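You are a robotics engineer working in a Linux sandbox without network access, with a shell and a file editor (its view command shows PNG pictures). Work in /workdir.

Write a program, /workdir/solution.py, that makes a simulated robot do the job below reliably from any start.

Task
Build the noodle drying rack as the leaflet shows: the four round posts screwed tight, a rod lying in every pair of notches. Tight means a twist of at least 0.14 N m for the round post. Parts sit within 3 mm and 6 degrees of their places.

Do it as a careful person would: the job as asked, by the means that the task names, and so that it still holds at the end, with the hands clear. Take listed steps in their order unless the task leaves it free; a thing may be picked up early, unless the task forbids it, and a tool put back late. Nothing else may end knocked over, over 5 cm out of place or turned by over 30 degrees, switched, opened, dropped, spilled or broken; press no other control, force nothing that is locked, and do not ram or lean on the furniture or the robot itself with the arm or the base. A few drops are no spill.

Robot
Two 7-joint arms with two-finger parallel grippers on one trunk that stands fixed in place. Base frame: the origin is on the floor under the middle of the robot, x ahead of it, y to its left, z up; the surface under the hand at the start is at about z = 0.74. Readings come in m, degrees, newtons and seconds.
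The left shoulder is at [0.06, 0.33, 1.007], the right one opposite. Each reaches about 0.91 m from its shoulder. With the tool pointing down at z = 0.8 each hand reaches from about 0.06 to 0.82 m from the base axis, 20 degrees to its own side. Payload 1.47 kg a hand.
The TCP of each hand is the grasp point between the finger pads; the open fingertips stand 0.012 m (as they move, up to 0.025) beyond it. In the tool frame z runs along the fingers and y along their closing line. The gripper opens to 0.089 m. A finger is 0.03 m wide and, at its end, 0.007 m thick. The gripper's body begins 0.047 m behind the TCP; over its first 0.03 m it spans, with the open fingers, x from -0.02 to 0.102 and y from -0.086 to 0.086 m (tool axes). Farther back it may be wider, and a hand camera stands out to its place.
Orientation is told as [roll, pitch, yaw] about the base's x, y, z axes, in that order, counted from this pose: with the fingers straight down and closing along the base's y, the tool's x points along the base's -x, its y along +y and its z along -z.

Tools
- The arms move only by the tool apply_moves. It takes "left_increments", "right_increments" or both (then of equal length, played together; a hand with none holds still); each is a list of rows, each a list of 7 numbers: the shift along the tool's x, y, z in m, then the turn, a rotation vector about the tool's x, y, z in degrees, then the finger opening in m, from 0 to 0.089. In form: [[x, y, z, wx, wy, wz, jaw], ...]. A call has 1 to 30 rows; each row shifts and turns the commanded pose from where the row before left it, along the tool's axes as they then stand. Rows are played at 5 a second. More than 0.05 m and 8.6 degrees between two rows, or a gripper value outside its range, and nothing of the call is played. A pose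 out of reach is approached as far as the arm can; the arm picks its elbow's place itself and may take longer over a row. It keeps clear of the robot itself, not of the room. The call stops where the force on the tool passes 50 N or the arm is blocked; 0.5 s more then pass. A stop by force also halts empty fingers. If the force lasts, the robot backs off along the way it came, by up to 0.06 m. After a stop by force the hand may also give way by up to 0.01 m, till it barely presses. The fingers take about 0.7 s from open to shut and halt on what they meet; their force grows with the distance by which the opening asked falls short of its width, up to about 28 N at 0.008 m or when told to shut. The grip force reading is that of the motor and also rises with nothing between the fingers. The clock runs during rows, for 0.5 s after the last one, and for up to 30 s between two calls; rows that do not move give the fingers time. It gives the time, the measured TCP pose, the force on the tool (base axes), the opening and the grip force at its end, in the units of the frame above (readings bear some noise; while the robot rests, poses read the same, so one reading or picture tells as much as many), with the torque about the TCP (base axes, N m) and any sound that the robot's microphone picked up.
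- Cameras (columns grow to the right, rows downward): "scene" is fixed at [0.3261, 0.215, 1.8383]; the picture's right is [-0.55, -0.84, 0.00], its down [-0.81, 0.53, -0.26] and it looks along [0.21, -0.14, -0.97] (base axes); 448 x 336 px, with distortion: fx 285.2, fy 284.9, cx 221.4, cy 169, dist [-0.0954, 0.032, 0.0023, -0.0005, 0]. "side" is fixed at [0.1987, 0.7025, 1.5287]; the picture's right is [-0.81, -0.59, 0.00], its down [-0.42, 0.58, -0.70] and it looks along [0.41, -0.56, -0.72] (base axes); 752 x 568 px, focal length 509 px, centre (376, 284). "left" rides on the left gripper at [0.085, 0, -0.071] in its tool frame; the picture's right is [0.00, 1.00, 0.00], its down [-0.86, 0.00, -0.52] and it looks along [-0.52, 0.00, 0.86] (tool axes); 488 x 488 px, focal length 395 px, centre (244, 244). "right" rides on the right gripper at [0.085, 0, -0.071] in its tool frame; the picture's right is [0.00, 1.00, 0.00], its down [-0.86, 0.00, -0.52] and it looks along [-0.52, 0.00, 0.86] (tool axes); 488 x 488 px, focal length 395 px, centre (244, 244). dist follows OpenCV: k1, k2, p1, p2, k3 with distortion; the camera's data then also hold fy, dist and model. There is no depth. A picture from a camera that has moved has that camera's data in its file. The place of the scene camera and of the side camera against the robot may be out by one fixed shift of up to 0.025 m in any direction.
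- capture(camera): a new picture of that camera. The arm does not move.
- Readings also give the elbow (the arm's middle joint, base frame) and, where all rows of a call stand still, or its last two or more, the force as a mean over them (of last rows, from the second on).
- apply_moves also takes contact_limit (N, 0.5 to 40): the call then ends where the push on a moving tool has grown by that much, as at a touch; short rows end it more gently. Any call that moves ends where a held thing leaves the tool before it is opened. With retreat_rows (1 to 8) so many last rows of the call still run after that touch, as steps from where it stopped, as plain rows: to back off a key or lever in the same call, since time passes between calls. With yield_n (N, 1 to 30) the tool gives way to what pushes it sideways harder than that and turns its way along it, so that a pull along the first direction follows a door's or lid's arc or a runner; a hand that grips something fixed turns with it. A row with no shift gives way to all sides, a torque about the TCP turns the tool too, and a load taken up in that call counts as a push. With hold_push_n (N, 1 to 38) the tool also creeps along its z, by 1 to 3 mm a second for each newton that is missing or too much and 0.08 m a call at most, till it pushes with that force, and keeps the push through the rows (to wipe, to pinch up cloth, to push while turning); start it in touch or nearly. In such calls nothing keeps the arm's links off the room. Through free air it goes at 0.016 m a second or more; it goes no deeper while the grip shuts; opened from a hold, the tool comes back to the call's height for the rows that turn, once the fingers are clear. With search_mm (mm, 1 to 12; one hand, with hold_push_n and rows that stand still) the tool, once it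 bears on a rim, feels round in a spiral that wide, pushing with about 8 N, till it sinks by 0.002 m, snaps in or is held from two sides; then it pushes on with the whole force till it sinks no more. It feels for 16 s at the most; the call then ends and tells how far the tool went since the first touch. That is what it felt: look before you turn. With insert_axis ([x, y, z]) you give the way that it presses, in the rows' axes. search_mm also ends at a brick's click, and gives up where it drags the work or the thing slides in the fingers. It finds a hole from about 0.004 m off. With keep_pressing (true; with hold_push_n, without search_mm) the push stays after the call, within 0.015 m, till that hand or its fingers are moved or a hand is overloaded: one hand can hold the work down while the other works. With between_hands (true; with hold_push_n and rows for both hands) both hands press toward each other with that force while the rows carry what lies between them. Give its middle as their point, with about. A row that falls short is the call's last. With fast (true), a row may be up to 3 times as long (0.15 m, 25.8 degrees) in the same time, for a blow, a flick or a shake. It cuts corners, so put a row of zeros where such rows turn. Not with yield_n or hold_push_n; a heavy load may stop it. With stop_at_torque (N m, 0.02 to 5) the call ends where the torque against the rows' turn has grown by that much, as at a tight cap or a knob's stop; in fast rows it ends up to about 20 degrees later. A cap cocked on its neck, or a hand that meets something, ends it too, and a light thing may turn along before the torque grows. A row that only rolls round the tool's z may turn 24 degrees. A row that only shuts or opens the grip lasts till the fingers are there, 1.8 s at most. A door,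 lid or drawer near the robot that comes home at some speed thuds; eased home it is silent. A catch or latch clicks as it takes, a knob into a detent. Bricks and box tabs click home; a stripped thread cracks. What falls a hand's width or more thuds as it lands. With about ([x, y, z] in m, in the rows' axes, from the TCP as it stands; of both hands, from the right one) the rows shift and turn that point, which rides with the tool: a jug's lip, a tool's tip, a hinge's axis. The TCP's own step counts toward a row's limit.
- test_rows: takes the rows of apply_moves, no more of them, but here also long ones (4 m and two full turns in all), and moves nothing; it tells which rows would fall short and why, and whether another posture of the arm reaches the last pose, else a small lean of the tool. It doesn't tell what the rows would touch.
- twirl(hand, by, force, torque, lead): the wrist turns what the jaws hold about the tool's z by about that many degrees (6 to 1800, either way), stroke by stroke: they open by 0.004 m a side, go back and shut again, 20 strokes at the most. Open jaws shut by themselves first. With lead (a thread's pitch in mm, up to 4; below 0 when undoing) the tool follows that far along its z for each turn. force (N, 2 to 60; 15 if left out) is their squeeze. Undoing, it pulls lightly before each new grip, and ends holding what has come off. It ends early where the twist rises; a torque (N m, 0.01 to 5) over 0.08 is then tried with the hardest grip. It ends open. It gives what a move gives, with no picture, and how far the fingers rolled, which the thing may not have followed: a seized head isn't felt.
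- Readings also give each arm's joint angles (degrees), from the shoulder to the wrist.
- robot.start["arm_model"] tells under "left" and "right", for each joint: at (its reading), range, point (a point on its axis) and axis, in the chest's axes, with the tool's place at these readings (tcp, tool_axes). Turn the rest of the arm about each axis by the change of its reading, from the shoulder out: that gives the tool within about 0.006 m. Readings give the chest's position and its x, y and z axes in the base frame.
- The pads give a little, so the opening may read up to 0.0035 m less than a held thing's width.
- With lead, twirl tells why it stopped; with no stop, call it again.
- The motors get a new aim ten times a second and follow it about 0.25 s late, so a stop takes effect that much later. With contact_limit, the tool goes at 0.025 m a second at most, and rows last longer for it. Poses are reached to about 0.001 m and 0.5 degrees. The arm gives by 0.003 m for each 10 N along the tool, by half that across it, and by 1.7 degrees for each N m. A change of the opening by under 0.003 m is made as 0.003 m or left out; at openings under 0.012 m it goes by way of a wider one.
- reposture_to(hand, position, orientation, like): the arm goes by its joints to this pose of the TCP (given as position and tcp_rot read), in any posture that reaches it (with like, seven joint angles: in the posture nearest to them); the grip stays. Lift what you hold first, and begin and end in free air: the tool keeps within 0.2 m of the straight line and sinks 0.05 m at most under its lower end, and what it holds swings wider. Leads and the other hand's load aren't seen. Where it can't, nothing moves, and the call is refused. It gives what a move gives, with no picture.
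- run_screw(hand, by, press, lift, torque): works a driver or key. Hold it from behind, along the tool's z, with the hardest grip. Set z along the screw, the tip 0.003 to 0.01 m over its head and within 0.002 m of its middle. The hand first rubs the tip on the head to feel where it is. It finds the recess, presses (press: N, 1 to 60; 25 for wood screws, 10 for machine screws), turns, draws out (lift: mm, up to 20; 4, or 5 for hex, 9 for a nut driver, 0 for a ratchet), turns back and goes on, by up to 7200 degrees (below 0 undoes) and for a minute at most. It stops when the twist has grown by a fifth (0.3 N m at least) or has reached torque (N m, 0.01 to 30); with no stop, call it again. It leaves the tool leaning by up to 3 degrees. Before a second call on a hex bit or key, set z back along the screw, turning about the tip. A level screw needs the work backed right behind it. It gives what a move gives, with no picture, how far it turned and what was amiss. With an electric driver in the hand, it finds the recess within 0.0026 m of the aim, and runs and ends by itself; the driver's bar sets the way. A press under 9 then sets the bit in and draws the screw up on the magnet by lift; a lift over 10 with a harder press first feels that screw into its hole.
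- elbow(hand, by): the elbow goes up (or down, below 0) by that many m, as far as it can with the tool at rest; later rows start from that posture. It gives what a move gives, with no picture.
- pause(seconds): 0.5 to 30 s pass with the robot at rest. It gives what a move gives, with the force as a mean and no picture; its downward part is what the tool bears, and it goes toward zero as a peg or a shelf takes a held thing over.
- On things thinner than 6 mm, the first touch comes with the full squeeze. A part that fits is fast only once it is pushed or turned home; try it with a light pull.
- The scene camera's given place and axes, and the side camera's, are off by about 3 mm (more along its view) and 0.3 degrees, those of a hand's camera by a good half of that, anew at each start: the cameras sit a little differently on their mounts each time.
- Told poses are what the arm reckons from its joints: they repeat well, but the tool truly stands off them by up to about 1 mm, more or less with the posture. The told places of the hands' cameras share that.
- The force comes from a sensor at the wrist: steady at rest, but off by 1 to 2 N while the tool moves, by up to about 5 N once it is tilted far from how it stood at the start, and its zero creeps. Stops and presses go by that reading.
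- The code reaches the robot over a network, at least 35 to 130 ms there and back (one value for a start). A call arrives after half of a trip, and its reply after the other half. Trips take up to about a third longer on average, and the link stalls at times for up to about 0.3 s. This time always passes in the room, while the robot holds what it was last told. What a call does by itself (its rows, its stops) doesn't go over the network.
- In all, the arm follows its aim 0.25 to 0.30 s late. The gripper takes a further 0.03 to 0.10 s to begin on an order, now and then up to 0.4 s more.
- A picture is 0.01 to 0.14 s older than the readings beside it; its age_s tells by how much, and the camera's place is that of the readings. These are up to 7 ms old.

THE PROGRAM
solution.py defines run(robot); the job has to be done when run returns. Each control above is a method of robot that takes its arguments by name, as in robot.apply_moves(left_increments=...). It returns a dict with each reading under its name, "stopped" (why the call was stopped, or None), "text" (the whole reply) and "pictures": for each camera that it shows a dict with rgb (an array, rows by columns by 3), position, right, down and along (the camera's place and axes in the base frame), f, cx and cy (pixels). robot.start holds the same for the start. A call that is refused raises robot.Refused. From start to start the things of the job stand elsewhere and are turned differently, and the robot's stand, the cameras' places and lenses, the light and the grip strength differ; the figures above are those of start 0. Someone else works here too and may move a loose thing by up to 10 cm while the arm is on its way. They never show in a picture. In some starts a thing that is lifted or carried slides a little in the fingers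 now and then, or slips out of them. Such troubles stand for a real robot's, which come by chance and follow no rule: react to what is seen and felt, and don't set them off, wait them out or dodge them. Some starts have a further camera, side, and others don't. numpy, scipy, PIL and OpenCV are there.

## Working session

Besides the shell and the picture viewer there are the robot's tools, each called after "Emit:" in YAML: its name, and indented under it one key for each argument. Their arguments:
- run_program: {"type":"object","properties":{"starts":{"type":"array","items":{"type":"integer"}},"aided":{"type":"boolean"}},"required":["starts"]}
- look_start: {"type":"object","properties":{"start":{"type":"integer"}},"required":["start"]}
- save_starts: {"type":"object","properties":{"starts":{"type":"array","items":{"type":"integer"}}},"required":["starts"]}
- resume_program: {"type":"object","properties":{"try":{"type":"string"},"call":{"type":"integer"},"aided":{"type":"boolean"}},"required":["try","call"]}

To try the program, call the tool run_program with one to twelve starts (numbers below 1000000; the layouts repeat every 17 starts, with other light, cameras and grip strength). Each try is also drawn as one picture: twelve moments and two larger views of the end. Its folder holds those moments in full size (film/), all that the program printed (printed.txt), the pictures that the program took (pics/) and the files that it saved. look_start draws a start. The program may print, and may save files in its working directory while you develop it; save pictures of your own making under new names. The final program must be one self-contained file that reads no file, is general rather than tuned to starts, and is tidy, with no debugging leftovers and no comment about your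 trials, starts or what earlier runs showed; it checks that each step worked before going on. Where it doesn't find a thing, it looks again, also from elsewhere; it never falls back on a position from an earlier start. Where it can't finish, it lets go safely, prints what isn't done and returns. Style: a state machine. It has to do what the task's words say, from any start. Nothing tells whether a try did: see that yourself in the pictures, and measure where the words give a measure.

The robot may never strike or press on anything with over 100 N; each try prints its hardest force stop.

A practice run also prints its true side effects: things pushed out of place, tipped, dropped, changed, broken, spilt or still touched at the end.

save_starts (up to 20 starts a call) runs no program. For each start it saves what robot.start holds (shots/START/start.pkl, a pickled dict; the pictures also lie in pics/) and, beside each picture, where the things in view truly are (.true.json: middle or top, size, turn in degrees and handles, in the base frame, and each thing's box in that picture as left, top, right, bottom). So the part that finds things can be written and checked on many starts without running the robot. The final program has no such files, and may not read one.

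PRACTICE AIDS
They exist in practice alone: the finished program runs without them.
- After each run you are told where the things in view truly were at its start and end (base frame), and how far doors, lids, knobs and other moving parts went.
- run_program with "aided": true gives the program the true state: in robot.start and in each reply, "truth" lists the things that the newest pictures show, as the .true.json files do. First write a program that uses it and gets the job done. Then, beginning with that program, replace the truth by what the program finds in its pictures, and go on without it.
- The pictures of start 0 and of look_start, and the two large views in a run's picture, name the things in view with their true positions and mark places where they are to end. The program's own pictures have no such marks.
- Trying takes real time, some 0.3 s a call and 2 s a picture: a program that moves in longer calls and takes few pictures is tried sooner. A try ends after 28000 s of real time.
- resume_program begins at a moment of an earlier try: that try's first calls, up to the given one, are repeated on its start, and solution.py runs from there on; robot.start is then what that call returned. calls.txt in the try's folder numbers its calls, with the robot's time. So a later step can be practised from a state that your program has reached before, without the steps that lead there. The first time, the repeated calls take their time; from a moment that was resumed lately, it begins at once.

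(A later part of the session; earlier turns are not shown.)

```bash
cd /workdir; wc -l src/*; cat src/e_scene.py
```

```text
   108 src/a_head.py
   214 src/b_parts.py
   153 src/c2_search.py
   203 src/c_vision.py
   193 src/d_arm.py
   403 src/e_scene.py
   444 src/f_plan.py
   594 src/g_states.py
  2312 total

# ---------------------------------------------------------------- what is where

STOCK = {RAIL: 4, ROD: 8, ROUND_POST: 4, SQUARE_POST: 4}
SURE_FIT, GOOD_FIT, FAIR_FIT = 0.58, 0.45, 0.35
THREAD, PITCH = 0.0042, 0.001       # a round post slides onto its stud up to THREAD above its seat
TOLERANCE = {SQUARE_POST: 0.0027, ROUND_POST: 0.0021, RAIL: 0.0022, ROD: 0.0018}
MAX_CORRECTIONS = 4


class Slot:
    """A place on the rack; `entry` is how far above it a part first meets what holds it."""

    def __init__(self, step, shape, place, entry, supports=()):
        self.step, self.shape, self.place, self.entry, self.supports = step, shape, place, entry, supports
        self.part, self.tight = None, False
        self.correction = None      # the shift that the part needs although it sits on its supports
        self.attempts, self.corrections = 0, 0

    def fill(self, part):
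        self.part, self.tight, self.correction = part, False, None

    def ask_for(self, correction):
        self.correction = correction if self.corrections < MAX_CORRECTIONS else None

    @property
    def done(self):
        return self.part is not None and self.correction is None and (self.tight or self.shape is not ROUND_POST)

    def __str__(self):
        return f"step {self.step}, {self.shape.name} at {np.round(self.place[:3, 3], 3).tolist()} on the base"


def rack_slots():
    """The places of all parts, by the steps of the leaflet (step 1 is the base itself)."""
    slots, holders = [], [[]] * 4
    for step, shape, level in ((2, SQUARE_POST, 0.0), (5, ROUND_POST, POST + RAIL_BODY)):
        into, onto = (TENON, STUD) if shape is SQUARE_POST else (STUD - RAIL_BODY, PIN)
        posts = [Slot(step, shape, pose((x, y, level)), into, below) for (x, y), below in zip(HOLES, holders)]
        rails = [Slot(step + 1, RAIL, pose((pair[0].place[0, 3], 0.0, level + POST), turn(Z, 90) @ LYING), onto, pair)
                 for pair in (posts[:2], posts[2:])]
        rods = [Slot(step + 2, ROD, pose((0.0, y, level + POST + RAIL_BODY + ROD_RADIUS), LYING), 0.009, rails)
                for y in NOTCHES]
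        slots, holders = slots + posts + rails + rods, [[post] for post in posts]
    return slots


class Ground:
    """Heights of the table, the trays and other things, taken from their colours."""

    def __init__(self, views, base, parts):
        parts = [part for part in parts if lowest(part) > (TABLE + TRAY) / 2]
        colour = Survey(views, parts).colours((TABLE + TRAY) / 2)
        wooden = np.logical_or(*material(colour)).astype(np.uint8)
        edge = int(np.median(np.argmax(cv2.erode(wooden, np.ones((9, 1))), 0))) - 4
        self.edge = Survey.grid[max(edge, 0), 0, 0]
        on_base = outside_base(base.pose, np.dstack([Survey.grid, wooden])) < 0.006
        other = ((wooden == 0) & ~on_base & (Survey.grid[..., 0] > self.edge + 0.004)).astype(np.uint8)
        other = cv2.morphologyEx(other, cv2.MORPH_CLOSE, np.ones((3, 3)))
        bulky = cv2.morphologyEx(other, cv2.MORPH_OPEN, np.ones((21, 21)))
        labels, trays = cv2.connectedComponents(bulky)[1], np.zeros_like(other)
        under_parts = [labels[self.cells(part.middle)] for part in parts]
        for label in {label for label in under_parts if label and under_parts.count(label) > 2}:
            corners = cv2.boxPoints(cv2.minAreaRect(cv2.findNonZero((labels == label).astype(np.uint8))))
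            cv2.fillConvexPoly(trays, np.rint(corners).astype(np.int32), 1)
        elsewhere = 1 - cv2.dilate(trays, np.ones((9, 9)))
        things = cv2.dilate(bulky * elsewhere, np.ones((31, 31))) * other * elsewhere
        things = cv2.morphologyEx(things, cv2.MORPH_CLOSE, np.ones((61, 61)))       # closed over wood-coloured print
        depth = cv2.distanceTransform(things, cv2.DIST_L2, 3) * CELL
        self.heights = np.where(trays, TRAY, TABLE + things * np.minimum(0.02 + 1.5 * depth, 0.2)).astype(np.float32)
        self.room = cv2.distanceTransform((self.heights < TABLE + 0.001).astype(np.uint8), cv2.DIST_L2, 3) * CELL
        self.heights = cv2.dilate(self.heights, np.ones((3, 3)))

    @staticmethod
    def cells(points):
        index = np.rint((np.asarray(points)[..., :2] - Survey.grid[0, 0]) / CELL).astype(int)
        return tuple(np.moveaxis(np.clip(index, 0, np.array(Survey.grid.shape[:2]) - 1), -1, 0))


def rail_roll(rail):
    return angle_between(rail[:3, 0], Z)


def outside_base(base, points):
    """How far points lie outside the outline of the base at pose `base`."""
    return np.max(np.abs(carried(inverse(base), points)[..., :2]) - BASE_HALF, -1)


class Scene:
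    """The base, the parts on it and the loose ones, kept up to date from pictures."""

    def __init__(self):
        self.base, self.ground = None, None
        self.slots, self.loose = rack_slots(), []
        self.holders = np.zeros((0, 4))      # cups, pegs and cradles on the trays, as balls
        self.mirages = []                    # matches that a closer look did not bear out
        self.snags = []                      # tool poses at which a move was stopped
        self.shut_in = None                  # the loose part for whose sake rods are taken out of the rack

    def rack(self):
        return [self.base] + [slot.part for slot in self.slots if slot.part]

    def others(self, *parts):
        return [part for part in self.rack() + self.loose if part not in parts]

    def missing(self, shape):
        return STOCK[shape] - sum(part.shape is shape for part in self.others())

    def supplier(self, arms, shape):
        """The arm that has the loose parts of this shape at hand."""
        stock = [part.middle for part in self.loose if part.shape is shape] or [self.base.middle]
        return min(arms, key=lambda arm: length(arm.shoulder - np.mean(stock, 0)))

    def height(self, points):
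        on_base = outside_base(self.base.pose, points) < 0.003
        return np.maximum(self.ground.heights[Ground.cells(points)], BASE_TOP * on_base)

    def forget(self, part):
        self.loose = [other for other in self.loose if other is not part]
        for slot in self.slots:
            if slot.part is part:
                slot.fill(None)

    def obstacles(self, *but):
        parts = [Part(RIM, part.pose) if part is self.base else part for part in self.others(*but)]
        return np.vstack([self.holders] + [part.balls() for part in parts])

    def open_space(self, *but):
        """For every cell of the ground, how far around it is level and bare."""
        heights = self.height(np.dstack([Survey.grid, self.ground.heights])).astype(np.float32)
        bare = (cv2.morphologyEx(heights, cv2.MORPH_GRADIENT, np.ones((3, 3))) < 0.002) & (heights < BASE_TOP + 0.001)
        bare &= Survey.grid[..., 0] > self.ground.edge
        bare[Ground.cells(self.obstacles(*but))] = False
        return cv2.distanceTransform(bare.astype(np.uint8), cv2.DIST_L2, 3) * CELL

    def headroom(self, tool, opening):
        """How far the hand stays above the ground."""
        corners = carried(tool, hand_corners(opening))
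        return np.min(corners[:, 2] - self.height(corners))

    def clearance(self, arm, tool, opening, obstacles, load=None):
        """The smallest gap between the arm, with what it holds, and everything else; the ground may come closer."""
        gap = min(hand_gap(hand_boxes(opening), tool, obstacles), arm.forearm_gap(tool, obstacles),
                  self.headroom(tool, opening) + 0.003)
        return min(gap, self.part_clearance(Part(load.shape, tool @ load.pose), obstacles)) if load else gap

    def part_clearance(self, part, obstacles, sagging=False):
        """The smallest gap around a held part; if `sagging`, also when it slides down and tips in the fingers."""
        balls = part.balls()[::2]
        sag = sagging * (0.014 + 0.5 * length(balls[:, :2] - part.middle[:2]))
        offsets = balls[:, None, :3] - obstacles[:, :3]
        offsets[..., 2] -= np.clip(offsets[..., 2], 0.0, sag[:, None])
        gaps = length(offsets) - balls[:, 3:] - obstacles[:, 3]
        return min(gaps.min(initial=1.0), np.min(balls[:, 2] - balls[:, 3] - sag - self.height(balls[:, :3])))

    def misgiving(self, tools):
        """A cost for tool poses like those at which a move was stopped."""
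        return sum(3.0 * (length((tools - snag)[..., :2, 3]) < 0.02) * (likeness(tools, snag) > 2.95)
                   for snag in self.snags)

    def target(self, slot):
        """Where the slot's part belongs, going by the parts that carry it."""
        place = self.base.pose @ slot.place
        supports = [support.part for support in slot.supports if support.part]
        if not supports:
            return place
        if slot.shape is ROD:
            points = [min(carried(rail.pose, [(RAIL_BODY, 0, notch) for notch in NOTCHES]),
                          key=lambda point: length(point - place[:3, 3])) for rail in supports]
        else:
            points = [carried(post.pose, (0, 0, POST + 0.02)) for post in supports]
        shift = (np.mean(points, 0) - place[:3, 3]) * (1, 1, 0)
        if slot.shape is ROD:
            shift -= place[:3, 2] * (shift @ place[:3, 2])
        if len(points) == 2:
            place = turned(place, place[:3, 3], Z, wrapped(heading(points[1] - points[0]) - heading(place[:3, 2]), 180))
        return shifted(place, shift)

    def offset(self, slot, part):
        return part.middle - Part(slot.shape, self.base.pose @ slot.place).middle

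    def misplacement(self, slot, part):
        """How far the part is from the slot's place; infinite unless it sits on the slot's supports."""
        offset, axis = self.offset(slot, part), (self.base.pose @ slot.place)[:3, 2]
        if slot.shape in STANDING:      # a post cannot sink below its seat
            seated = offset[2] < 0.004 + THREAD * (slot.shape is ROUND_POST)
        else:                           # both ends have to be in line with their notches or pins
            reach, play, rise = (0.125, 0.0055, 0.007) if slot.shape is ROD else (0.085, 0.009, 0.004)
            aside = np.abs(np.array([offset, reach * part.pose[:3, 2]]) @ np.cross(Z, axis)).sum()
            seated = aside < play and abs(offset[2]) < rise and (slot.shape is ROD or rail_roll(part.pose) < 5.0)
        level = abs(wrapped(angle_between(part.pose[:3, 2], axis), 180)) < 5.0
        return length(offset[:2]) if seated and level and length(offset[:2]) < 0.011 else np.inf

    def way_home(self, slot):
        """The level shift that brings the slot's part to its place; a rod can only go lengthwise."""
        way, axis = -self.offset(slot, slot.part) * (1, 1, 0), (self.base.pose @ slot.place)[:3, 2]
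        return axis * (way @ axis) if slot.shape is ROD else way

    def measure(self, part, views, shift, spin):
        """Where a resting part is in a close look, if it is near where it was thought to be; else None."""
        spread, others = [shift, shift, 0.0007, 0.4, 0.4, spin], self.others(part)
        found = fit([part], views, others, pose(part.middle), spread)
        result = Part(part.shape, found.motion @ part.pose)
        if found.score < FAIR_FIT or not has_its_colour(result, found.score, views, others):
            return None
        for step in (-0.034, -0.017, 0.017, 0.034) if part.shape is RAIL else ():      # its teeth repeat
            rival = Part(RAIL, result.pose @ pose(step * Z))
            if fit([rival], views, others, pose(rival.middle), spread).score > found.score + 0.04:
                return None
        return result.pose

    def locate(self, part, views, shift, tilt, least=GOOD_FIT):
        """Fits a part's pose, searching on where the match is a poor one; returns the score, or 0 if not found."""
        roll = 0.0 if part.shape in (ROUND_POST, ROD) else tilt
        vaguest = [0.002, 0.002, 0.0005, 0, 0, 12.0] if part.shape is SQUARE_POST else [0.0005, 0.0005, 0.008, 0, 0, 0]
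        usual, wide = [shift] * 3 + [tilt, tilt, roll], [1.5 * shift] * 3 + [3 * tilt, 3 * tilt, 6 * roll]
        best, views = Fit(np.eye(4), 0.0, 0, None), from_one_camera(part, views)
        for stage, spread in enumerate((usual, vaguest, wide, [0.001] * 3 + [1.0, 1.0, roll])):
            if stage == 0 or stage == 1 and part.shape is ROD or 0.2 < best.score < 0.66:
                trial = Part(part.shape, best.motion @ part.pose)
                found = fit([trial], views, self.others(part), pose(trial.middle, trial.pose[:3, :3]), spread)
                if found.score > best.score and found.seen > 30:
                    best = found._replace(motion=found.motion @ best.motion)
        moved = Part(part.shape, best.motion @ part.pose)
        if best.score < least or lowest(moved) < TABLE - 0.004:
            return 0.0
        if not has_its_colour(moved, best.score, views, self.others(part)):
            return 0.0
        part.pose = moved.pose
        return best.score

    def sight_rack(self, views, focus, shift=0.002, spin=0.7, within=np.inf):
        """The motion from where the rack is believed to stand to where these views show it; None if they do not."""
        found = fit(self.rack(), views, self.loose, pose(focus), [shift, shift, 0.0005, 0.0, 0.0, spin], within)
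        return found.motion if found.score > FAIR_FIT else None

    def refit_foot(self, views):
        """Measures the base with its own posts alone, since the frames above may lean a little."""
        foot = [self.base] + [slot.part for slot in self.slots[:len(HOLES)] if slot.part and self.covered(slot)]
        found = fit(foot, views, self.others(*foot), pose(self.base.middle), [0.001, 0.001, 0.0005, 0.0, 0.0, 0.3])
        for part in foot if found.score > GOOD_FIT else ():
            part.pose = shifted(found.motion, -found.motion[2, 3] * Z) @ part.pose

    def refit_rack(self, views, shift=0.002, spin=0.7):
        """Measures anew where the base stands, with everything on it; tells whether it was seen."""
        motion = self.sight_rack(views, self.base.middle, shift, spin)
        if motion is not None:
            self.move_rack(shifted(motion, (BASE_TOP - (motion @ self.base.pose)[2, 3]) * Z))
        return motion is not None

    def move_rack(self, motion):
        riders = [part for part in self.loose if outside_base(self.base.pose, part.middle) < 0.0]
        for part in self.rack() + riders:
            part.pose = motion @ part.pose

    def find_base(self, views):
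        """Looks for the base all over the table; what stands on it goes along."""
        def match(guess, views):
            found = fit([guess], views, [], guess.pose, [0.004, 0.004, 0.0, 0.0, 0.0, 1.5])
            return found.score * (found.seen > 300), Part(BASE, found.motion @ guess.pose)

        guesses = Survey(views).candidates(BASE, RESTS[BASE][0], TABLE, 16) + ([self.base] if self.base else [])
        score, best = max((match(guess, from_one_camera(guess, views)) for guess in guesses),
                          key=lambda entry: entry[0], default=(0.0, None))
        if score < FAIR_FIT:
            return False
        where = match(best, views)[1].pose
        self.base = self.base or Part(BASE, where)
        flip = pose(rotation=turn(Z, 180 * (where[:3, 0] @ self.base.pose[:3, 0] < 0)))
        self.move_rack(where @ flip @ inverse(self.base.pose))
        return True

    def is_borne(self, part):
        """Whether the part rests low down, on the base or on other parts, and reaches into nothing."""
        balls, contact = part.balls(), max(overlap(part, other) for other in self.others(part))
        outside = outside_base(self.base.pose, balls[:, :3])
        if np.any((outside < -0.004) & (balls[:, 2] < BASE_TOP - 0.008 * (part.shape is SQUARE_POST))):
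            return False
        if contact > 0.005 or self.ground and np.mean(self.ground.heights[Ground.cells(balls)] > TRAY + 0.005) > 0.2:
            return False
        return lowest(part) < (BASE_TOP + 0.006 if outside.min() < 0.0 else TRAY + 0.016) or contact > -0.005

    def find_loose(self, views, shape, floors, rests, tries):
        """Matches for the missing parts of one shape, each with its score."""
        survey, matches = Survey(views, self.others(self.base)), []
        area = self.ground is None or self.ground.heights < TRAY + 0.005
        for floor, rest in itertools.product(floors, rests):
            for guess in survey.candidates(shape, rest, floor, tries * (1 + self.missing(shape)), area):
                contact = max(overlap(guess, other) for other in self.others())
                if floor <= BASE_TOP or contact > -0.008:
                    score = self.locate(guess, views, 0.003, 1.5)
                    if score and self.is_borne(guess):
                        matches.append((score, guess))
        return matches

    def doubt(self, part):
        """How much less a match counts where there was a false one before, or along the base's look-alike rim."""
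        along_rim = np.median(np.abs(outside_base(self.base.pose, part.balls()[:, :3]))) < 0.016
        return 0.1 * (along_rim + sum(length(part.middle - mirage.middle) < 0.008 for mirage in self.mirages))

    def admit(self, matches, least):
        """Takes the best matches for real parts, as long as some are missing and there is room for them."""
        matches = [(score - self.doubt(part), part) for score, part in matches]
        for score, part in sorted(matches, key=lambda match: -match[0]):
            vacant = part not in self.loose and all(overlap(part, other) < 0.005 for other in self.others())
            if score > least and self.missing(part.shape) > 0 and vacant:
                self.loose.append(part)

    def take_stock(self, views):
        """Keeps the loose parts that are still in place and looks for the others, in likely places first."""
        matches = [(self.locate(part, views, 0.002, 1.0, FAIR_FIT + 0.04), part) for part in self.loose]
        self.loose = [part for score, part in matches if score and not self.is_astray(part)]
        self.admit(matches, SURE_FIT)
        for slot in filter(self.may_have_caught, self.slots):
            part = Part(slot.shape, self.target(slot))
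            if self.locate(part, views, 0.0015, 0.7, GOOD_FIT + 0.05) and np.isfinite(self.misplacement(slot, part)):
                slot.fill(part)
        rails = [slot for slot in self.slots if slot.part and slot.shape is RAIL]
        on_rack = sorted({BASE_TOP + slot.place[2, 3] + 0.022 for slot in rails})
        stages = (([TRAY - 0.001], lambda shape: RESTS[shape][:1], 3),
                  ([TRAY - 0.004, BASE_TOP] + on_rack, RESTS.get, 3),
                  ([TRAY - 0.003, BASE_TOP], leaning_rests, 1))
        for (floors, rests, tries), shape in itertools.product(stages, STOCK):
            if self.missing(shape) > 0:
                matches += self.find_loose(views, shape, floors, rests(shape), tries)
                self.admit(matches, SURE_FIT)
        for slot, angle in itertools.product(self.slots, range(0, 360, 30)):        # a post may be stuck askew
            if slot.shape in STANDING and self.may_have_caught(slot):
                mouth = shifted(self.target(slot), 0.7 * slot.entry * Z)
                part = Part(slot.shape, turned(mouth, mouth[:3, 3], toward(angle), 15.0))
                if self.locate(part, views, 0.003, 3.0, SURE_FIT) and length((part.pose - mouth)[:3, 3]) < 0.01:
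                    self.loose.append(part)
        self.admit(matches, GOOD_FIT)

    def may_have_caught(self, slot):
        """Whether a missing part could have dropped into the slot."""
        supported = all(support.part for support in slot.supports)
        return not slot.part and supported and self.missing(slot.shape) > 0 and not self.occupants(slot)

    def covered(self, slot):
        """Whether other parts of the rack rest on the slot's part or hide it."""
        return any(slot in other.supports or other.shape is slot.shape is ROD and other.step > slot.step
                   for other in self.slots if other.part)

    def frames_at_rest(self):
        """Whether no frame is due to be shifted and no screwing is under way; either makes the rods creep."""
        return (all(slot.correction is None for slot in self.slots if slot.shape is not ROD)
                and len({slot.done for slot in self.slots if slot.shape is ROUND_POST}) == 1)

    def review(self, views):
        """Measures the topmost parts of the rack and notes which of them are gone, unseated or shifted."""
        self.refit_foot(views)
        for slot in reversed(self.slots):
            if not slot.part or self.covered(slot):
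                continue
            part, slot.correction = slot.part, None
            if not self.locate(part, views, 0.0015, 0.7, FAIR_FIT):
                print(f"{slot}: not seen there")
                slot.fill(None)
                continue
            error = self.misplacement(slot, part)
            if np.isinf(error):
                if not slot.tight:
                    print(f"{slot}: not seated")
                    slot.fill(None)
                    self.loose.append(part)
            elif slot.shape is ROD:     # its height is hard to see, and it follows the frames when they are set right
                part.pose = shifted(self.target(slot), -self.way_home(slot))
                if error > TOLERANCE[ROD] and length(self.way_home(slot)) > 0.001 and self.frames_at_rest():
                    slot.ask_for(self.way_home(slot))
            elif error > TOLERANCE[slot.shape]:
                slot.ask_for(self.way_home(slot))
            elif slot.shape in STANDING:
                unscrewed = slot.shape is ROUND_POST and not slot.tight
                part.pose = shifted(self.base.pose @ slot.place, THREAD * unscrewed * Z)

    def occupants(self, slot):
        """The loose parts that lie where the slot's part belongs, or that it would shut in again."""
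        return [part for part in self.loose if overlap(part, Part(slot.shape, self.target(slot))) > -0.002
                or slot.shape is ROD and part is self.shut_in]

    def free_rods(self):
        """The rods in the rack that can be lifted straight out of it."""
        top = max((slot.step for slot in self.slots if slot.part and slot.shape is RAIL), default=0)
        return [slot.part for slot in self.slots if slot.part and slot.shape is ROD and slot.step > top]

    def is_astray(self, part):
        """Whether the loose part lies off the trays or by the base, where the growing rack may shut it in."""
        return abs(self.height(part.middle) - TRAY) > 0.002 or self.gap_to_base(part) < 0.02

    def gap_to_base(self, part):
        return outside_base(self.base.pose, part.balls()[:, :3]).min()

    def note_holders(self):
        """Remembers the cups, pegs and cradles that the parts rest in at the start."""
        for part in self.loose:
            if part.shape in (SQUARE_POST, ROUND_POST) and part.pose[2, 2] > 0.98:
                radius = 0.013 if part.shape is SQUARE_POST else 0.005
                self.holders = np.vstack([self.holders, [*part.pose[:2, 3], TRAY + 0.004, radius]])
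            elif part.shape is ROD and part.pose[2, 3] > TRAY + 0.011:
                cradles = carried(part.pose, [(0, 0, -0.11), (0, 0, 0.11)]) - 0.008 * Z
                self.holders = np.vstack([self.holders, np.column_stack([cradles, (0.011, 0.011)])])
```

```bash
cd /workdir; cat src/g_states.py
```

```text
# ---------------------------------------------------------------- the state machine

class State(enum.Enum):
    START = "raise the hands out of the way"
    SURVEY = "look over the table and find the parts"
    SHIFT_BASE = "slide the base to where its far places can be reached"
    CHOOSE = "take the next place in the leaflet's order and plan for it"
    APPROACH = "go over the part and look at it"
    NUDGE = "sweep the part away from a ledge"
    SHOVE = "push the part out of a narrow place"
    GRASP = "take the part"
    CARRY = "bring it over its place and look at both"
    SEAT = "lower it into its place by feel"
    PUT_DOWN = "lay it on a bare spot instead"
    ADJUST = "shift a seated part to the middle of its place"
    CHECK = "look whether it sits"
    TIGHTEN = "screw a round post down"
    INSPECT = "measure the rack after a step of the leaflet"
    RECOVER = "get clear after a move was stopped"
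    FINISH = "take the hands away and report"
    DONE = "return"


SURVEY_POINTS = ((0.50, 0.46), (0.71, 0.46), (0.71, 0.26), (0.50, 0.26), (0.50, 0.06), (0.71, 0.06))
SLIGHTLY_WOUND, BADLY_WOUND = 22.0, 65.0
SEATING_FORCE = 8.0     # newtons
FULL_TWIST, GOOD_TWIST, LEAST_TWIST = 0.2, 0.17, 0.14       # newton metres
TURNING_GRIP, MOST_TURNS, MOST_STROKES = 0.016, 7, 80
MAX_ATTEMPTS, MAX_SURVEYS, MAX_HALTS = 14, 20, 20


class Builder:
    """Each state is the method of its name, which does its work, checks it and returns the next state."""

    def __init__(self, robot):
        self.robot = robot
        self.arms = [Arm(robot, "right"), Arm(robot, "left")]       # the one at work comes first
        self.scene = Scene()
        self.slot, self.plan, self.purpose = None, None, None       # the purpose is the state that the plan leads to
        self.goal, self.sighting = None, None       # the held part's pose in its slot, and a close look's correction
        self.inspected = 1          # the last step of the leaflet that was seen to be right
        self.surveys, self.fruitless, self.halts, self.shifts = 0, 0, 0, 0

    def run(self):
        state = State.START
        while state is not State.DONE:
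            try:
                state = getattr(self, state.name.lower())()
            except Exception as trouble:        # whatever went wrong, the hand has to get clear
                print(f"stopped while trying to {state.value}: {trouble}")
                self.halts += 1
                if state is State.FINISH:
                    state = self.report()
                else:
                    state = State.RECOVER if self.halts < MAX_HALTS + 5 else State.FINISH

    # ------------------------------------------------------------ moves and looks that several states use

    @property
    def arm(self):
        return self.arms[0]

    def travel(self, goal):
        arm = self.arm
        if self.scene.ground:
            arm.follow(route(self.scene, arm, goal, 0.02 if arm.load else 0.035))
        else:
            arm.move(goal, step=0.035)

    def head_for(self, goal):
        """Travels as near as the arm gets to `goal`, or to a roomy place above it, and relaxes the arm there."""
        arm, scene = self.arm, self.scene
        arm.jaw = arm.jaw if arm.load else JAW_OPEN
        while (scene.ground and goal[2, 3] < 1.2
               and scene.clearance(arm, goal, JAW_OPEN, scene.obstacles(), arm.load) < 0.045):
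            goal = arm.within_reach(shifted(goal, 0.02 * Z))
        with contextlib.suppress(OutOfReach):
            self.travel(goal)
            if SLIGHTLY_WOUND < arm.winding < BADLY_WOUND:
                arm.unwind()

    def park(self):
        """Takes the hand aside and high up, where even a badly wound arm has room to relax."""
        arm = self.arm
        rotation = hand_rotation(180.0 + 20.0 * arm.side, (15.0, 0.0))
        for _ in range(2):
            self.head_for(pose(np.array([0.42, 0.5 * arm.side, 1.2]) - rotation @ CAMERA, rotation))
            if arm.winding < BADLY_WOUND or arm.pose[2, 3] < 1.1:
                break
            arm.unwind()

    def use(self, arm):
        if arm is not self.arm or arm.winding > BADLY_WOUND:
            self.park()
        if arm is not self.arm:
            self.arms.reverse()

    def snapshot_from(self, camera):
        self.head_for(self.arm.overhead(np.asarray(camera)))
        return self.arm.snapshot()

    def rack_views(self, offsets=((-1, -1), (-1, 1), (1, 1), (1, -1))):
        top = max(part.balls()[:, 2].max() for part in self.scene.rack())
        middle = self.scene.base.middle * (1, 1, 0) + max(top + 0.32, 1.15) * Z - 0.03 * X
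        return [self.arm.view(self.snapshot_from(middle + 0.064 * np.array([x, y, 0]))) for x, y in offsets]

    def find_rack(self):
        """Looks from above for a rack that may have moved; tells whether it was seen."""
        views = self.rack_views()
        return self.scene.find_base(views) and self.scene.refit_rack(views)

    def calibrate(self, snapshots):
        """Finds how the camera sits on the hand, from views of the base with the hand turned three ways."""
        arm, base = self.arm, self.scene.base
        outward = arm.bearing(base.middle)
        spot = arm.shoulder + min(length((base.middle - arm.shoulder)[:2]), 0.64) * toward(outward)
        arm.move(pose([*spot[:2], 1.05], hand_rotation(180.0 + outward)), step=0.035)
        views = []
        for spin in (-120.0, 0.0, 120.0):
            arm.move(pose([*spot[:2], 0.96], hand_rotation(180.0 + outward + spin)), step=0.035)
            views.append(arm.view())
        arm.rise(0.1)
        views += [arm.view(snapshot) for snapshot in snapshots]
        found = fit([base], views, [], base.pose, [0.003, 0.003, 0, 0, 0, 1.0],
                    mount_spread=[0.0015, 0.0015, 0.004, 0.2, 0.2, 0.2])
        if found.score > FAIR_FIT:
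            arm.mount, base.pose = arm.mount @ found.mount, found.motion @ base.pose

    def let_go(self, shape):
        """Opens the fingers and draws them back."""
        arm = self.arm
        arm.jaw, arm.load = HANDLING[shape].opening, None
        tool = released(arm.aim, shape)
        arm.play([tool] * 3)
        arm.move(arm.within_reach(tool @ pose(-0.03 * Z)), step=0.008)
        arm.rise(HOVER - 0.025)

    def lose_sight_of(self, part):
        print(f"a {part.shape.name} is not where it was seen")
        self.scene.forget(part)
        self.scene.mirages.append(part)
        return State.SURVEY

    # ------------------------------------------------------------ the states

    def start(self):
        for _ in range(2):
            self.arms.reverse()
            self.arm.jaw = JAW_OPEN
            self.arm.rise(max(1.08 - self.arm.pose[2, 3], 0.0))
            self.park()
        return State.SURVEY

    def survey(self):
        scene, first = self.scene, self.scene.ground is None
        if self.surveys == MAX_SURVEYS:
            return State.FINISH
        elsewhere = 0.05 * toward(137.0 * self.surveys) * (self.surveys > 0)
        self.surveys += 1
        snapshots = {}
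        for arm in list(self.arms):
            self.use(arm)
            snapshots[arm] = [self.snapshot_from(elsewhere + (x, y * arm.side, 1.19)) for x, y in SURVEY_POINTS]

        def views():
            return [arm.view(snapshot) for arm in self.arms for snapshot in snapshots[arm]]

        if first:
            for arm in self.arms:
                arm.balance = white_balance([picture for picture, _ in snapshots[arm]])
            if not scene.find_base(views()):
                return State.SURVEY
            for arm in list(self.arms):
                self.use(arm)
                self.calibrate(snapshots[arm])
            scene.take_stock(views())
            scene.ground = Ground(views(), scene.base, scene.loose)
            scene.note_holders()
        else:
            if not scene.refit_rack(views(), 0.004, 1.5) and not scene.find_base(views()):
                return State.SURVEY
            close_views = self.rack_views()
            scene.refit_rack(close_views)
            scene.review(close_views)
            scene.take_stock(views() + close_views)
        missing = {shape.name: scene.missing(shape) for shape in STOCK if scene.missing(shape) > 0}
        self.fruitless = self.fruitless + 1 if missing else 0
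        if missing:
            print(f"not found: {missing}")
        return State.SURVEY if 0 < self.fruitless < 3 else State.SHIFT_BASE

    def shift_base(self):
        scene = self.scene
        if self.shifts == 4 or len(scene.rack()) > 1:
            return State.CHOOSE
        for push in itertools.islice(pushes(scene, list(self.arms)), 12):
            self.use(push.arm)
            if self.arm.can_follow([shifted(push.tools[0], LIFT * Z), *push.tools]):
                break
        else:
            return State.CHOOSE
        self.shifts += 1
        arm = self.arm
        arm.jaw = PUSH_OPENING
        self.travel(arm.within_reach(shifted(push.tools[0], HOVER * Z)))
        if scene.refit_rack([arm.view()]):
            arm.move(shifted(push.tools[0], LIFT * Z))
            if not arm.feel_through(push.tools[0]):
                arm.play(arm.path(push.tools[1:], 0.005, 2.0), contact_limit=30)
                scene.move_rack(arm.pose @ inverse(push.tools[1]))
                arm.move(arm.within_reach(arm.pose @ inverse(push.tools[1]) @ push.tools[0]), step=0.005)
            arm.rise(HOVER)
        return State.SHIFT_BASE if self.find_rack() else State.SURVEY

    def choose(self):
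        scene = self.scene
        unfinished = [slot for slot in scene.slots if not slot.done]
        step = min((slot.step for slot in unfinished), default=scene.slots[-1].step + 1)
        self.inspected = min(self.inspected, step - 1)
        if self.inspected < step - 1:
            return State.INSPECT
        if not unfinished:
            return State.FINISH
        slot = self.slot = max((slot for slot in unfinished if slot.step == step), key=lambda slot: (
            bool(slot.part or scene.occupants(slot)),
            length(scene.target(slot)[:3, 3] - scene.supplier(self.arms, slot.shape).shoulder)))
        if slot.correction is not None:
            slot.corrections += 1
        elif slot.attempts >= MAX_ATTEMPTS:
            return State.FINISH
        else:
            slot.attempts += 1
            if slot.part:
                return State.TIGHTEN
        for self.purpose, options in self.ways_to_fill(slot):
            for self.plan in itertools.islice(options, 25):
                pick, place = np.array([self.plan.part.pose, self.plan.goal]) @ inverse(self.plan.grip)
                self.use(self.plan.arm)
                if self.arm.can_follow([poised(pick), pick, shifted(place, LIFT * Z), place]):
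                    return State.APPROACH
        print(f"{slot}: no way to get a part there")
        if slot.part:
            slot.correction, slot.corrections = None, MAX_CORRECTIONS
            return State.CHOOSE
        slot.attempts += 2
        scene.loose = [part for part in scene.loose if part.shape is not slot.shape]        # they are looked for afresh
        return State.SURVEY

    def ways_to_fill(self, slot):
        """Groups of plans, each with its purpose; what lies in the slot or astray is moved first."""
        scene, arms, occupants = self.scene, list(self.arms), self.scene.occupants(slot)
        if slot.part:
            goal = shifted(slot.part.pose, slot.correction)
            yield State.ADJUST, plans(scene, arms, [slot.part], goal[None], lifting=False)
            return
        goals = scene.target(slot) @ HANDLING[slot.shape].symmetries
        stock = [part for part in scene.loose if part.shape is slot.shape]
        strays = [part for part in stock if scene.is_astray(part)]
        if slot.attempts == 1:      # before the rack grows in the way
            yield State.NUDGE, nudges(scene, arms, stock)
        for parts in [occupants] if occupants else [strays, stock] if 0 < len(strays) < len(stock) else [stock]:
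            if len(occupants) <= 1:
                yield State.CARRY, plans(scene, arms, [part for part in parts if part in stock], goals)
            for part in parts:
                yield State.PUT_DOWN, detours(scene, arms, part, None if occupants else goals)
            yield State.NUDGE, nudges(scene, arms, parts)
            for blocker, part in blockers(scene, arms, parts)[:6]:
                if blocker not in scene.loose:
                    scene.shut_in = part
                yield State.PUT_DOWN, detours(scene, arms, blocker, clear_of=part)
            yield State.SHOVE, shoves(scene, arms, parts)

    def approach(self):
        arm, scene, part = self.arm, self.scene, self.plan.part
        if part.shape is ROD:       # its ends, and the second rail, are out of sight from close by
            if not scene.refit_rack(self.rack_views([(0, 0)])):
                return State.SURVEY
            where = scene.measure(part, [arm.view(self.snapshot_from(part.middle + 0.33 * Z - 0.02 * X))], 0.003, 0.7)
            if where is None:
                return self.lose_sight_of(part)
            part.pose = where
        arm.jaw = self.plan.opening
        self.travel(arm.within_reach(poised(part.pose @ inverse(self.plan.grip), HOVER)))
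        if not self.follow_with_eye(part, 0.003):
            return self.lose_sight_of(part)
        return self.purpose if self.purpose in (State.NUDGE, State.SHOVE) else State.GRASP

    def follow_with_eye(self, part, shift):
        """Corrects the part's pose by a close look; tells whether it is there, or may be there behind others."""
        view = self.arm.view()
        if len(view.outline([part], self.scene.others(part))[0]) < 30:
            return True
        where = self.scene.measure(part, [view], shift, 2.5)
        if where is not None:
            lengthwise = (where[:3, 3] - part.pose[:3, 3]) @ where[:3, 2] if part.shape is ROD else 0.0
            part.pose = shifted(where, -lengthwise * where[:3, 2])
        return where is not None

    def straddle(self):
        """Lowers the fingers to their planned place at the part."""
        arm, pick = self.arm, self.plan.part.pose @ inverse(self.plan.grip)
        if arm.feel_through(arm.within_reach(poised(pick, HOVER - 0.015)), poised(pick), pick):
            if arm.pose[2, 3] - pick[2, 3] > 0.004:
                raise Halted("the fingers met something on the way down")
            arm.rise(0.0015)

    def nudge(self):
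        arm, part = self.arm, self.plan.part
        across = unit(np.cross(Z, part.pose[:3, 2]))
        way = across * ((self.plan.goal - part.pose)[:3, 3] @ across)
        play = unit(way) * (self.plan.opening - HANDLING[part.shape].width) / 2
        self.straddle()
        if arm.feel_through(shifted(arm.aim, -0.008 * Z), force=TOUCH - 1.0, step=0.0007):
            arm.rise(0.001)
        start = arm.pose
        arm.feel_through(shifted(arm.aim, way + play), step=0.002)
        arm.move(shifted(arm.aim, -play), step=0.002)
        part.pose = shifted(part.pose, (arm.pose - start)[:3, 3] * (1, 1, 0))
        arm.rise(HOVER)
        return State.CHOOSE if self.follow_with_eye(part, 0.004) else self.lose_sight_of(part)

    def shove(self):
        arm, plan = self.arm, self.plan
        self.straddle()
        arm.feel_through(plan.goal @ inverse(plan.grip), force=SEATING_FORCE)
        arm.rise(HOVER)
        self.scene.forget(plan.part)
        return State.SURVEY

    def grasp(self):
        arm, part, grip = self.arm, self.plan.part, self.plan.grip
        self.straddle()
        if not self.follow_with_eye(part, 0.0015):
            arm.rise(HOVER)
            return self.lose_sight_of(part)
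        aside = (part.pose @ inverse(grip) - arm.pose)[:3, 3] @ arm.pose[:3, 1]
        if abs(aside) > 0.001:
            arm.move(arm.aim @ pose(aside * Y))
        arm.set_jaw(0.0)
        if not self.grips(part):
            self.scene.mirages.append(part)
            arm.set_jaw(self.plan.opening)
            raise Halted("the fingers did not close on the part")
        if self.purpose is not State.ADJUST:
            self.scene.forget(part)
            arm.load = Part(part.shape, inverse(arm.pose) @ part.pose)
            arm.rise(LIFT)
            self.confirm_hold()
        return self.purpose

    def grips(self, part):
        return abs(self.arm.read("width") - HANDLING[part.shape].width) < 0.0045

    def confirm_hold(self):
        if not self.grips(self.arm.load):
            raise Halted("the fingers lost their hold")

    def adjust(self):
        arm, slot = self.arm, self.slot
        start, lifted = arm.pose, shifted(arm.aim, 0.0015 * (slot.shape is ROD) * Z)
        arm.feel_through(lifted, shifted(lifted, slot.correction), force=TOUCH + 2.0, step=0.002)
        slot.part.pose, slot.correction = shifted(slot.part.pose, (arm.pose - start)[:3, 3] * (1, 1, 0)), None
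        self.let_go(slot.shape)
        return State.CHECK

    def carry(self):
        scene, slot = self.scene, self.slot
        self.use(self.arm)
        view = self.sight_goal()
        if self.sighting is None:       # the rack has been moved, or the camera looks past it
            if not self.find_rack():
                return self.set_aside()
            view = self.sight_goal()
            self.sighting = np.eye(4) if self.sighting is None else self.sighting
        if slot.shape is ROD:       # a rod that has tipped in the fingers is levelled by the rails
            lengthwise = (self.sighting @ self.goal - self.goal)[:3, 3] @ self.goal[:3, 2]
            self.sighting = shifted(self.sighting, -lengthwise * self.goal[:3, 2])
        elif self.load_has_slid(view) and not self.can_set_down(self.goal):
            return self.set_aside()
        return State.SEAT

    def sight_goal(self):
        """Brings the held part beside its slot and measures the rack from there; returns the view."""
        arm, scene, slot = self.arm, self.scene, self.slot
        goals = scene.target(slot) @ HANDLING[slot.shape].symmetries
        self.goal = goals[nearest(goals, self.plan.goal)]
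        self.travel(lookout(scene, arm, slot, self.goal @ inverse(arm.load.pose), slot.attempts % 2 == 0))
        view, within = arm.view(), 0.12 if slot.shape in STANDING else 0.2
        self.sighting = scene.sight_rack([view], self.goal[:3, 3], spin=0.5, within=within)
        return view

    def load_has_slid(self, view):
        """Measures how the part sits in the fingers; tells whether it has slid or tipped there."""
        arm = self.arm
        view.in_hand = view.in_hand[:1]
        held, grip = Part(arm.load.shape, arm.pose @ arm.load.pose), arm.pose @ pose((finger_tip(0.0) - PAD) * Z)
        best = firm = fit([held], [view], [], grip, [0.001, 0.0007, 0.001, 0.5, 1.0, 0.5])
        tipped = [(tip, 4.0, 0.1) for tip in (9, -9, 18, -18, 27, -27)]
        for tip, play, margin in [(0, 1.0, 0.03), (0, 4.0, 0.08), *tipped]:
            guess = shifted(turned(np.eye(4), grip[:3, 3], grip[:3, 1], tip), -0.004 * Z)
            found = fit([Part(held.shape, guess @ held.pose)], [view], [], grip, [0.004, 0.0007, 0.004, 0.5, play, 0.5])
            sunk = (found.motion @ guess @ grip - grip)[2, 3] < 0.0005
            if sunk and found.score > max(best.score + 0.01, firm.score + margin):
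                best = found._replace(motion=found.motion @ guess)
            if play > 1.0 and best.score > 0.6:
                break
        if best.score > FAIR_FIT:
            arm.load.pose = inverse(arm.pose) @ best.motion @ held.pose
        return best is not firm

    def can_set_down(self, goal):
        """Whether the hand can bring its load to the pose `goal` and open there."""
        arm, scene, shape = self.arm, self.scene, self.arm.load.shape
        tool = goal @ inverse(arm.load.pose)
        return (np.isfinite(strain(arm, tool))
                and access(scene, arm, released(tool, shape), HANDLING[shape].opening, scene.obstacles()) > TIGHT)

    def seat(self):
        arm, slot = self.arm, self.slot
        rest = THREAD if slot.shape is ROUND_POST else 0.0
        goal = shifted(self.sighting @ self.goal, rest * Z)
        place, depth = goal @ inverse(arm.load.pose), slot.entry - rest
        allowed = depth + 0.013 if slot.shape is ROD else min(depth / 2, 0.006)     # a rod may hang low in the fingers

        def gap():
            return (arm.pose @ arm.load.pose - goal)[2, 3]

        top = max((arm.aim - place)[2, 3], depth + 0.02)
        way = [arm.within_reach(shifted(place, height * Z)) for height in (top, *np.linspace(top, depth + 0.006, 4))]
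        if not arm.feel_through(*way, force=SEATING_FORCE, step=0.005):
            arm.feel_through(shifted(place, -0.006 * Z), force=SEATING_FORCE, step=0.002)
        if self.grips(slot) and allowed < gap() < depth + 0.004:
            arm.play([arm.aim] * 5, hold_push_n=SEATING_FORCE, search_mm=4, insert_axis=(-arm.pose[2, :3]).tolist())
        self.confirm_hold()
        if gap() > allowed:
            print(f"{slot}: it does not go in")
            arm.rise(LIFT)
            return self.try_again()
        slot.fill(Part(slot.shape, shifted(self.goal, rest * Z)))
        self.let_go(slot.shape)
        return State.CHECK

    def try_again(self):
        self.slot.attempts += 1
        if self.purpose is State.PUT_DOWN or self.slot.attempts % 4 == 0 or self.halts >= MAX_HALTS:
            return self.set_aside()
        return State.CARRY

    def set_aside(self):
        """Plans to put the held part on a bare spot, a new one after each halt, or else back where it was."""
        arm = self.arm
        held, goal = Part(arm.load.shape, arm.pose @ arm.load.pose), self.plan.part.pose
        places = filter(self.can_set_down, resting_places(self.scene, held, self.plan.goal[:3, :3], held.middle))
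        for place in itertools.islice(places, 3 * self.halts, 3 * self.halts + 60, 4):
            tool = place @ inverse(arm.load.pose)
            if arm.can_follow([shifted(tool, LIFT * Z), tool]):
                goal = place
                break
        self.plan, self.purpose = self.plan._replace(goal=goal), State.PUT_DOWN
        return State.PUT_DOWN

    def put_down(self):
        arm = self.arm
        tool = self.plan.goal @ inverse(arm.load.pose)
        self.travel(arm.within_reach(shifted(tool, LIFT * Z)))
        if not arm.feel_through(shifted(tool, 0.006 * Z)):
            arm.feel_through(shifted(tool, -0.003 * Z), force=TOUCH - 1.0, step=0.001)
        part = Part(arm.load.shape, come_to_rest(arm.load.shape, arm.pose @ arm.load.pose))
        self.scene.loose.append(part)
        self.let_go(part.shape)
        views = [arm.view(self.snapshot_from(part.middle * (1, 1, 0) + (-0.03, y, 1.19))) for y in (-0.08, 0.08)]
        return State.CHOOSE if self.scene.locate(part, views, 0.004, 1.5) else self.lose_sight_of(part)

    def check(self):
        slot = self.slot
        where = self.scene.measure(slot.part, [self.arm.view()], 0.002, 1.0)
        if where is None or self.scene.misplacement(slot, Part(slot.shape, where)) > TOLERANCE[slot.shape] + 0.002:
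            return State.INSPECT
        return State.CHOOSE

    def tighten(self):
        scene, slot = self.scene, self.slot
        ways = {arm: strokes(scene, arm, slot.part) for arm in self.arms}
        self.use(max(ways, key=lambda arm: len(ways[arm]) * (1 + (arm is self.arm))))
        arm, stroke, opening = self.arm, ways[self.arm], HANDLING[ROUND_POST].opening
        if not stroke:
            return State.SURVEY
        arm.jaw = opening
        self.travel(arm.within_reach(shifted(stroke[len(stroke) // 2], HOVER * Z)))
        where = scene.measure(slot.part, [arm.view()], 0.002, 0.0)
        if where is None:
            return State.SURVEY
        axis = Part(ROUND_POST, where).middle
        aside = (axis - slot.part.middle) * (1, 1, 0)
        stroke = [shifted(tool, aside - (THREAD / 2 + PITCH * STROKE_STEP * k / 360) * Z)
                  for k, tool in enumerate(stroke)]
        descent = [arm.within_reach(shifted(stroke[len(stroke) // 2], height * Z)) for height in (0.05, 0.03, 0.0)]
        if arm.feel_through(*descent):
            raise Halted("the fingers met something on the way down")
        turns, wanted = 0.0, GOOD_TWIST
        for _ in range(MOST_STROKES):
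            arm.follow(stroke[nearest(stroke, arm.pose)::-1])
            arm.set_jaw(TURNING_GRIP)
            stopped = arm.play(stroke[1:], stop_at_torque=0.14)
            gripping = arm.twist(axis)
            arm.set_jaw(opening)
            turns += STROKE_STEP * nearest(stroke, arm.pose) / 360
            if gripping - arm.twist(axis) > 0.06 or turns > THREAD / PITCH + (-0.4 if stopped else 0.8):
                slot.tight = self.final_twist(stroke, axis) > wanted
                wanted = max(wanted - 0.01, LEAST_TWIST)
            if slot.tight or turns > MOST_TURNS:
                break
        if slot.tight:
            slot.part.pose = shifted(slot.part.pose, (scene.target(slot) - slot.part.pose)[2, 3] * Z)
        else:
            print(f"{slot}: it does not get tight")
            slot.attempts += 2
        self.let_go(ROUND_POST)
        return State.CHECK if slot.tight else State.INSPECT

    def final_twist(self, stroke, axis):
        """Turns the post on in small steps, with the hardest grip; returns the largest twist that it took."""
        arm = self.arm
        reached = nearest(stroke, arm.pose)
        first = max(min(reached, len(stroke) - 7), 0)

        def twist_at(angle):
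            tool = turned(stroke[first], axis, Z, -angle)
            arm.play(arm.path([tool], 0.01, 7.5) + [tool] * 3)
            return arm.twist(axis)

        arm.follow(stroke[first:reached + 1][::-1])
        unloaded, twists = twist_at(0), {}
        arm.set_jaw(0.0)
        for angle in range(3, min(48, STROKE_STEP * (len(stroke) - first - 1)) + 1, 3):
            twists[angle] = twist_at(angle)
            if twists[angle] - unloaded > FULL_TWIST:
                break
        arm.set_jaw(HANDLING[ROUND_POST].opening)
        peak = max(twists, key=twists.get)
        return twists[peak] - twist_at(peak)        # the sensor's zero changes with the posture

    def inspect(self):
        scene, count = self.scene, len(self.scene.others())
        views = self.rack_views()
        if not scene.refit_rack(views):
            return State.SURVEY
        scene.review(views)
        self.inspected = min((slot.step - 1 for slot in scene.slots if not slot.done), default=scene.slots[-1].step)
        return State.CHOOSE if len(scene.others()) == count else State.SURVEY

    def recover(self):
        arm = self.arm
        arm.play([arm.aim] * 2)
        if arm.load and arm.read("width") < HANDLING[arm.load.shape].width - 0.0045:
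            print(f"a {arm.load.shape.name} slipped out of the fingers")
            arm.load = None
        else:
            self.scene.snags.append(arm.pose)
        if not arm.load and arm.jaw < 0.02:
            arm.set_jaw(arm.read("width") + 0.015)
        arm.rise(0.03 if arm.load else HOVER)
        if not arm.load:
            return State.SURVEY if self.halts < MAX_HALTS else State.FINISH
        if arm.winding > SLIGHTLY_WOUND:
            self.park()
        return self.try_again()

    def finish(self):
        arm = self.arm
        if arm.load:        # it is lowered until it rests on something
            with contextlib.suppress(OutOfReach):
                arm.feel_through(shifted(arm.aim, (TABLE - arm.aim[2, 3]) * Z))
            self.let_go(arm.load.shape)
        self.park()
        return self.report()

    def report(self):
        faults = []
        for slot in self.scene.slots:
            if not slot.part:
                faults.append(f"{slot} is missing")
            elif self.scene.misplacement(slot, slot.part) > 0.003:
                faults.append(f"{slot} is out of its place")
            elif slot.shape is ROUND_POST and not slot.tight:
                faults.append(f"{slot} is not tight")
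        print("\n".join(f"not done: {fault}" for fault in faults) or "the rack is built")
        return State.DONE


def run(robot):
    Builder(robot).run()
```

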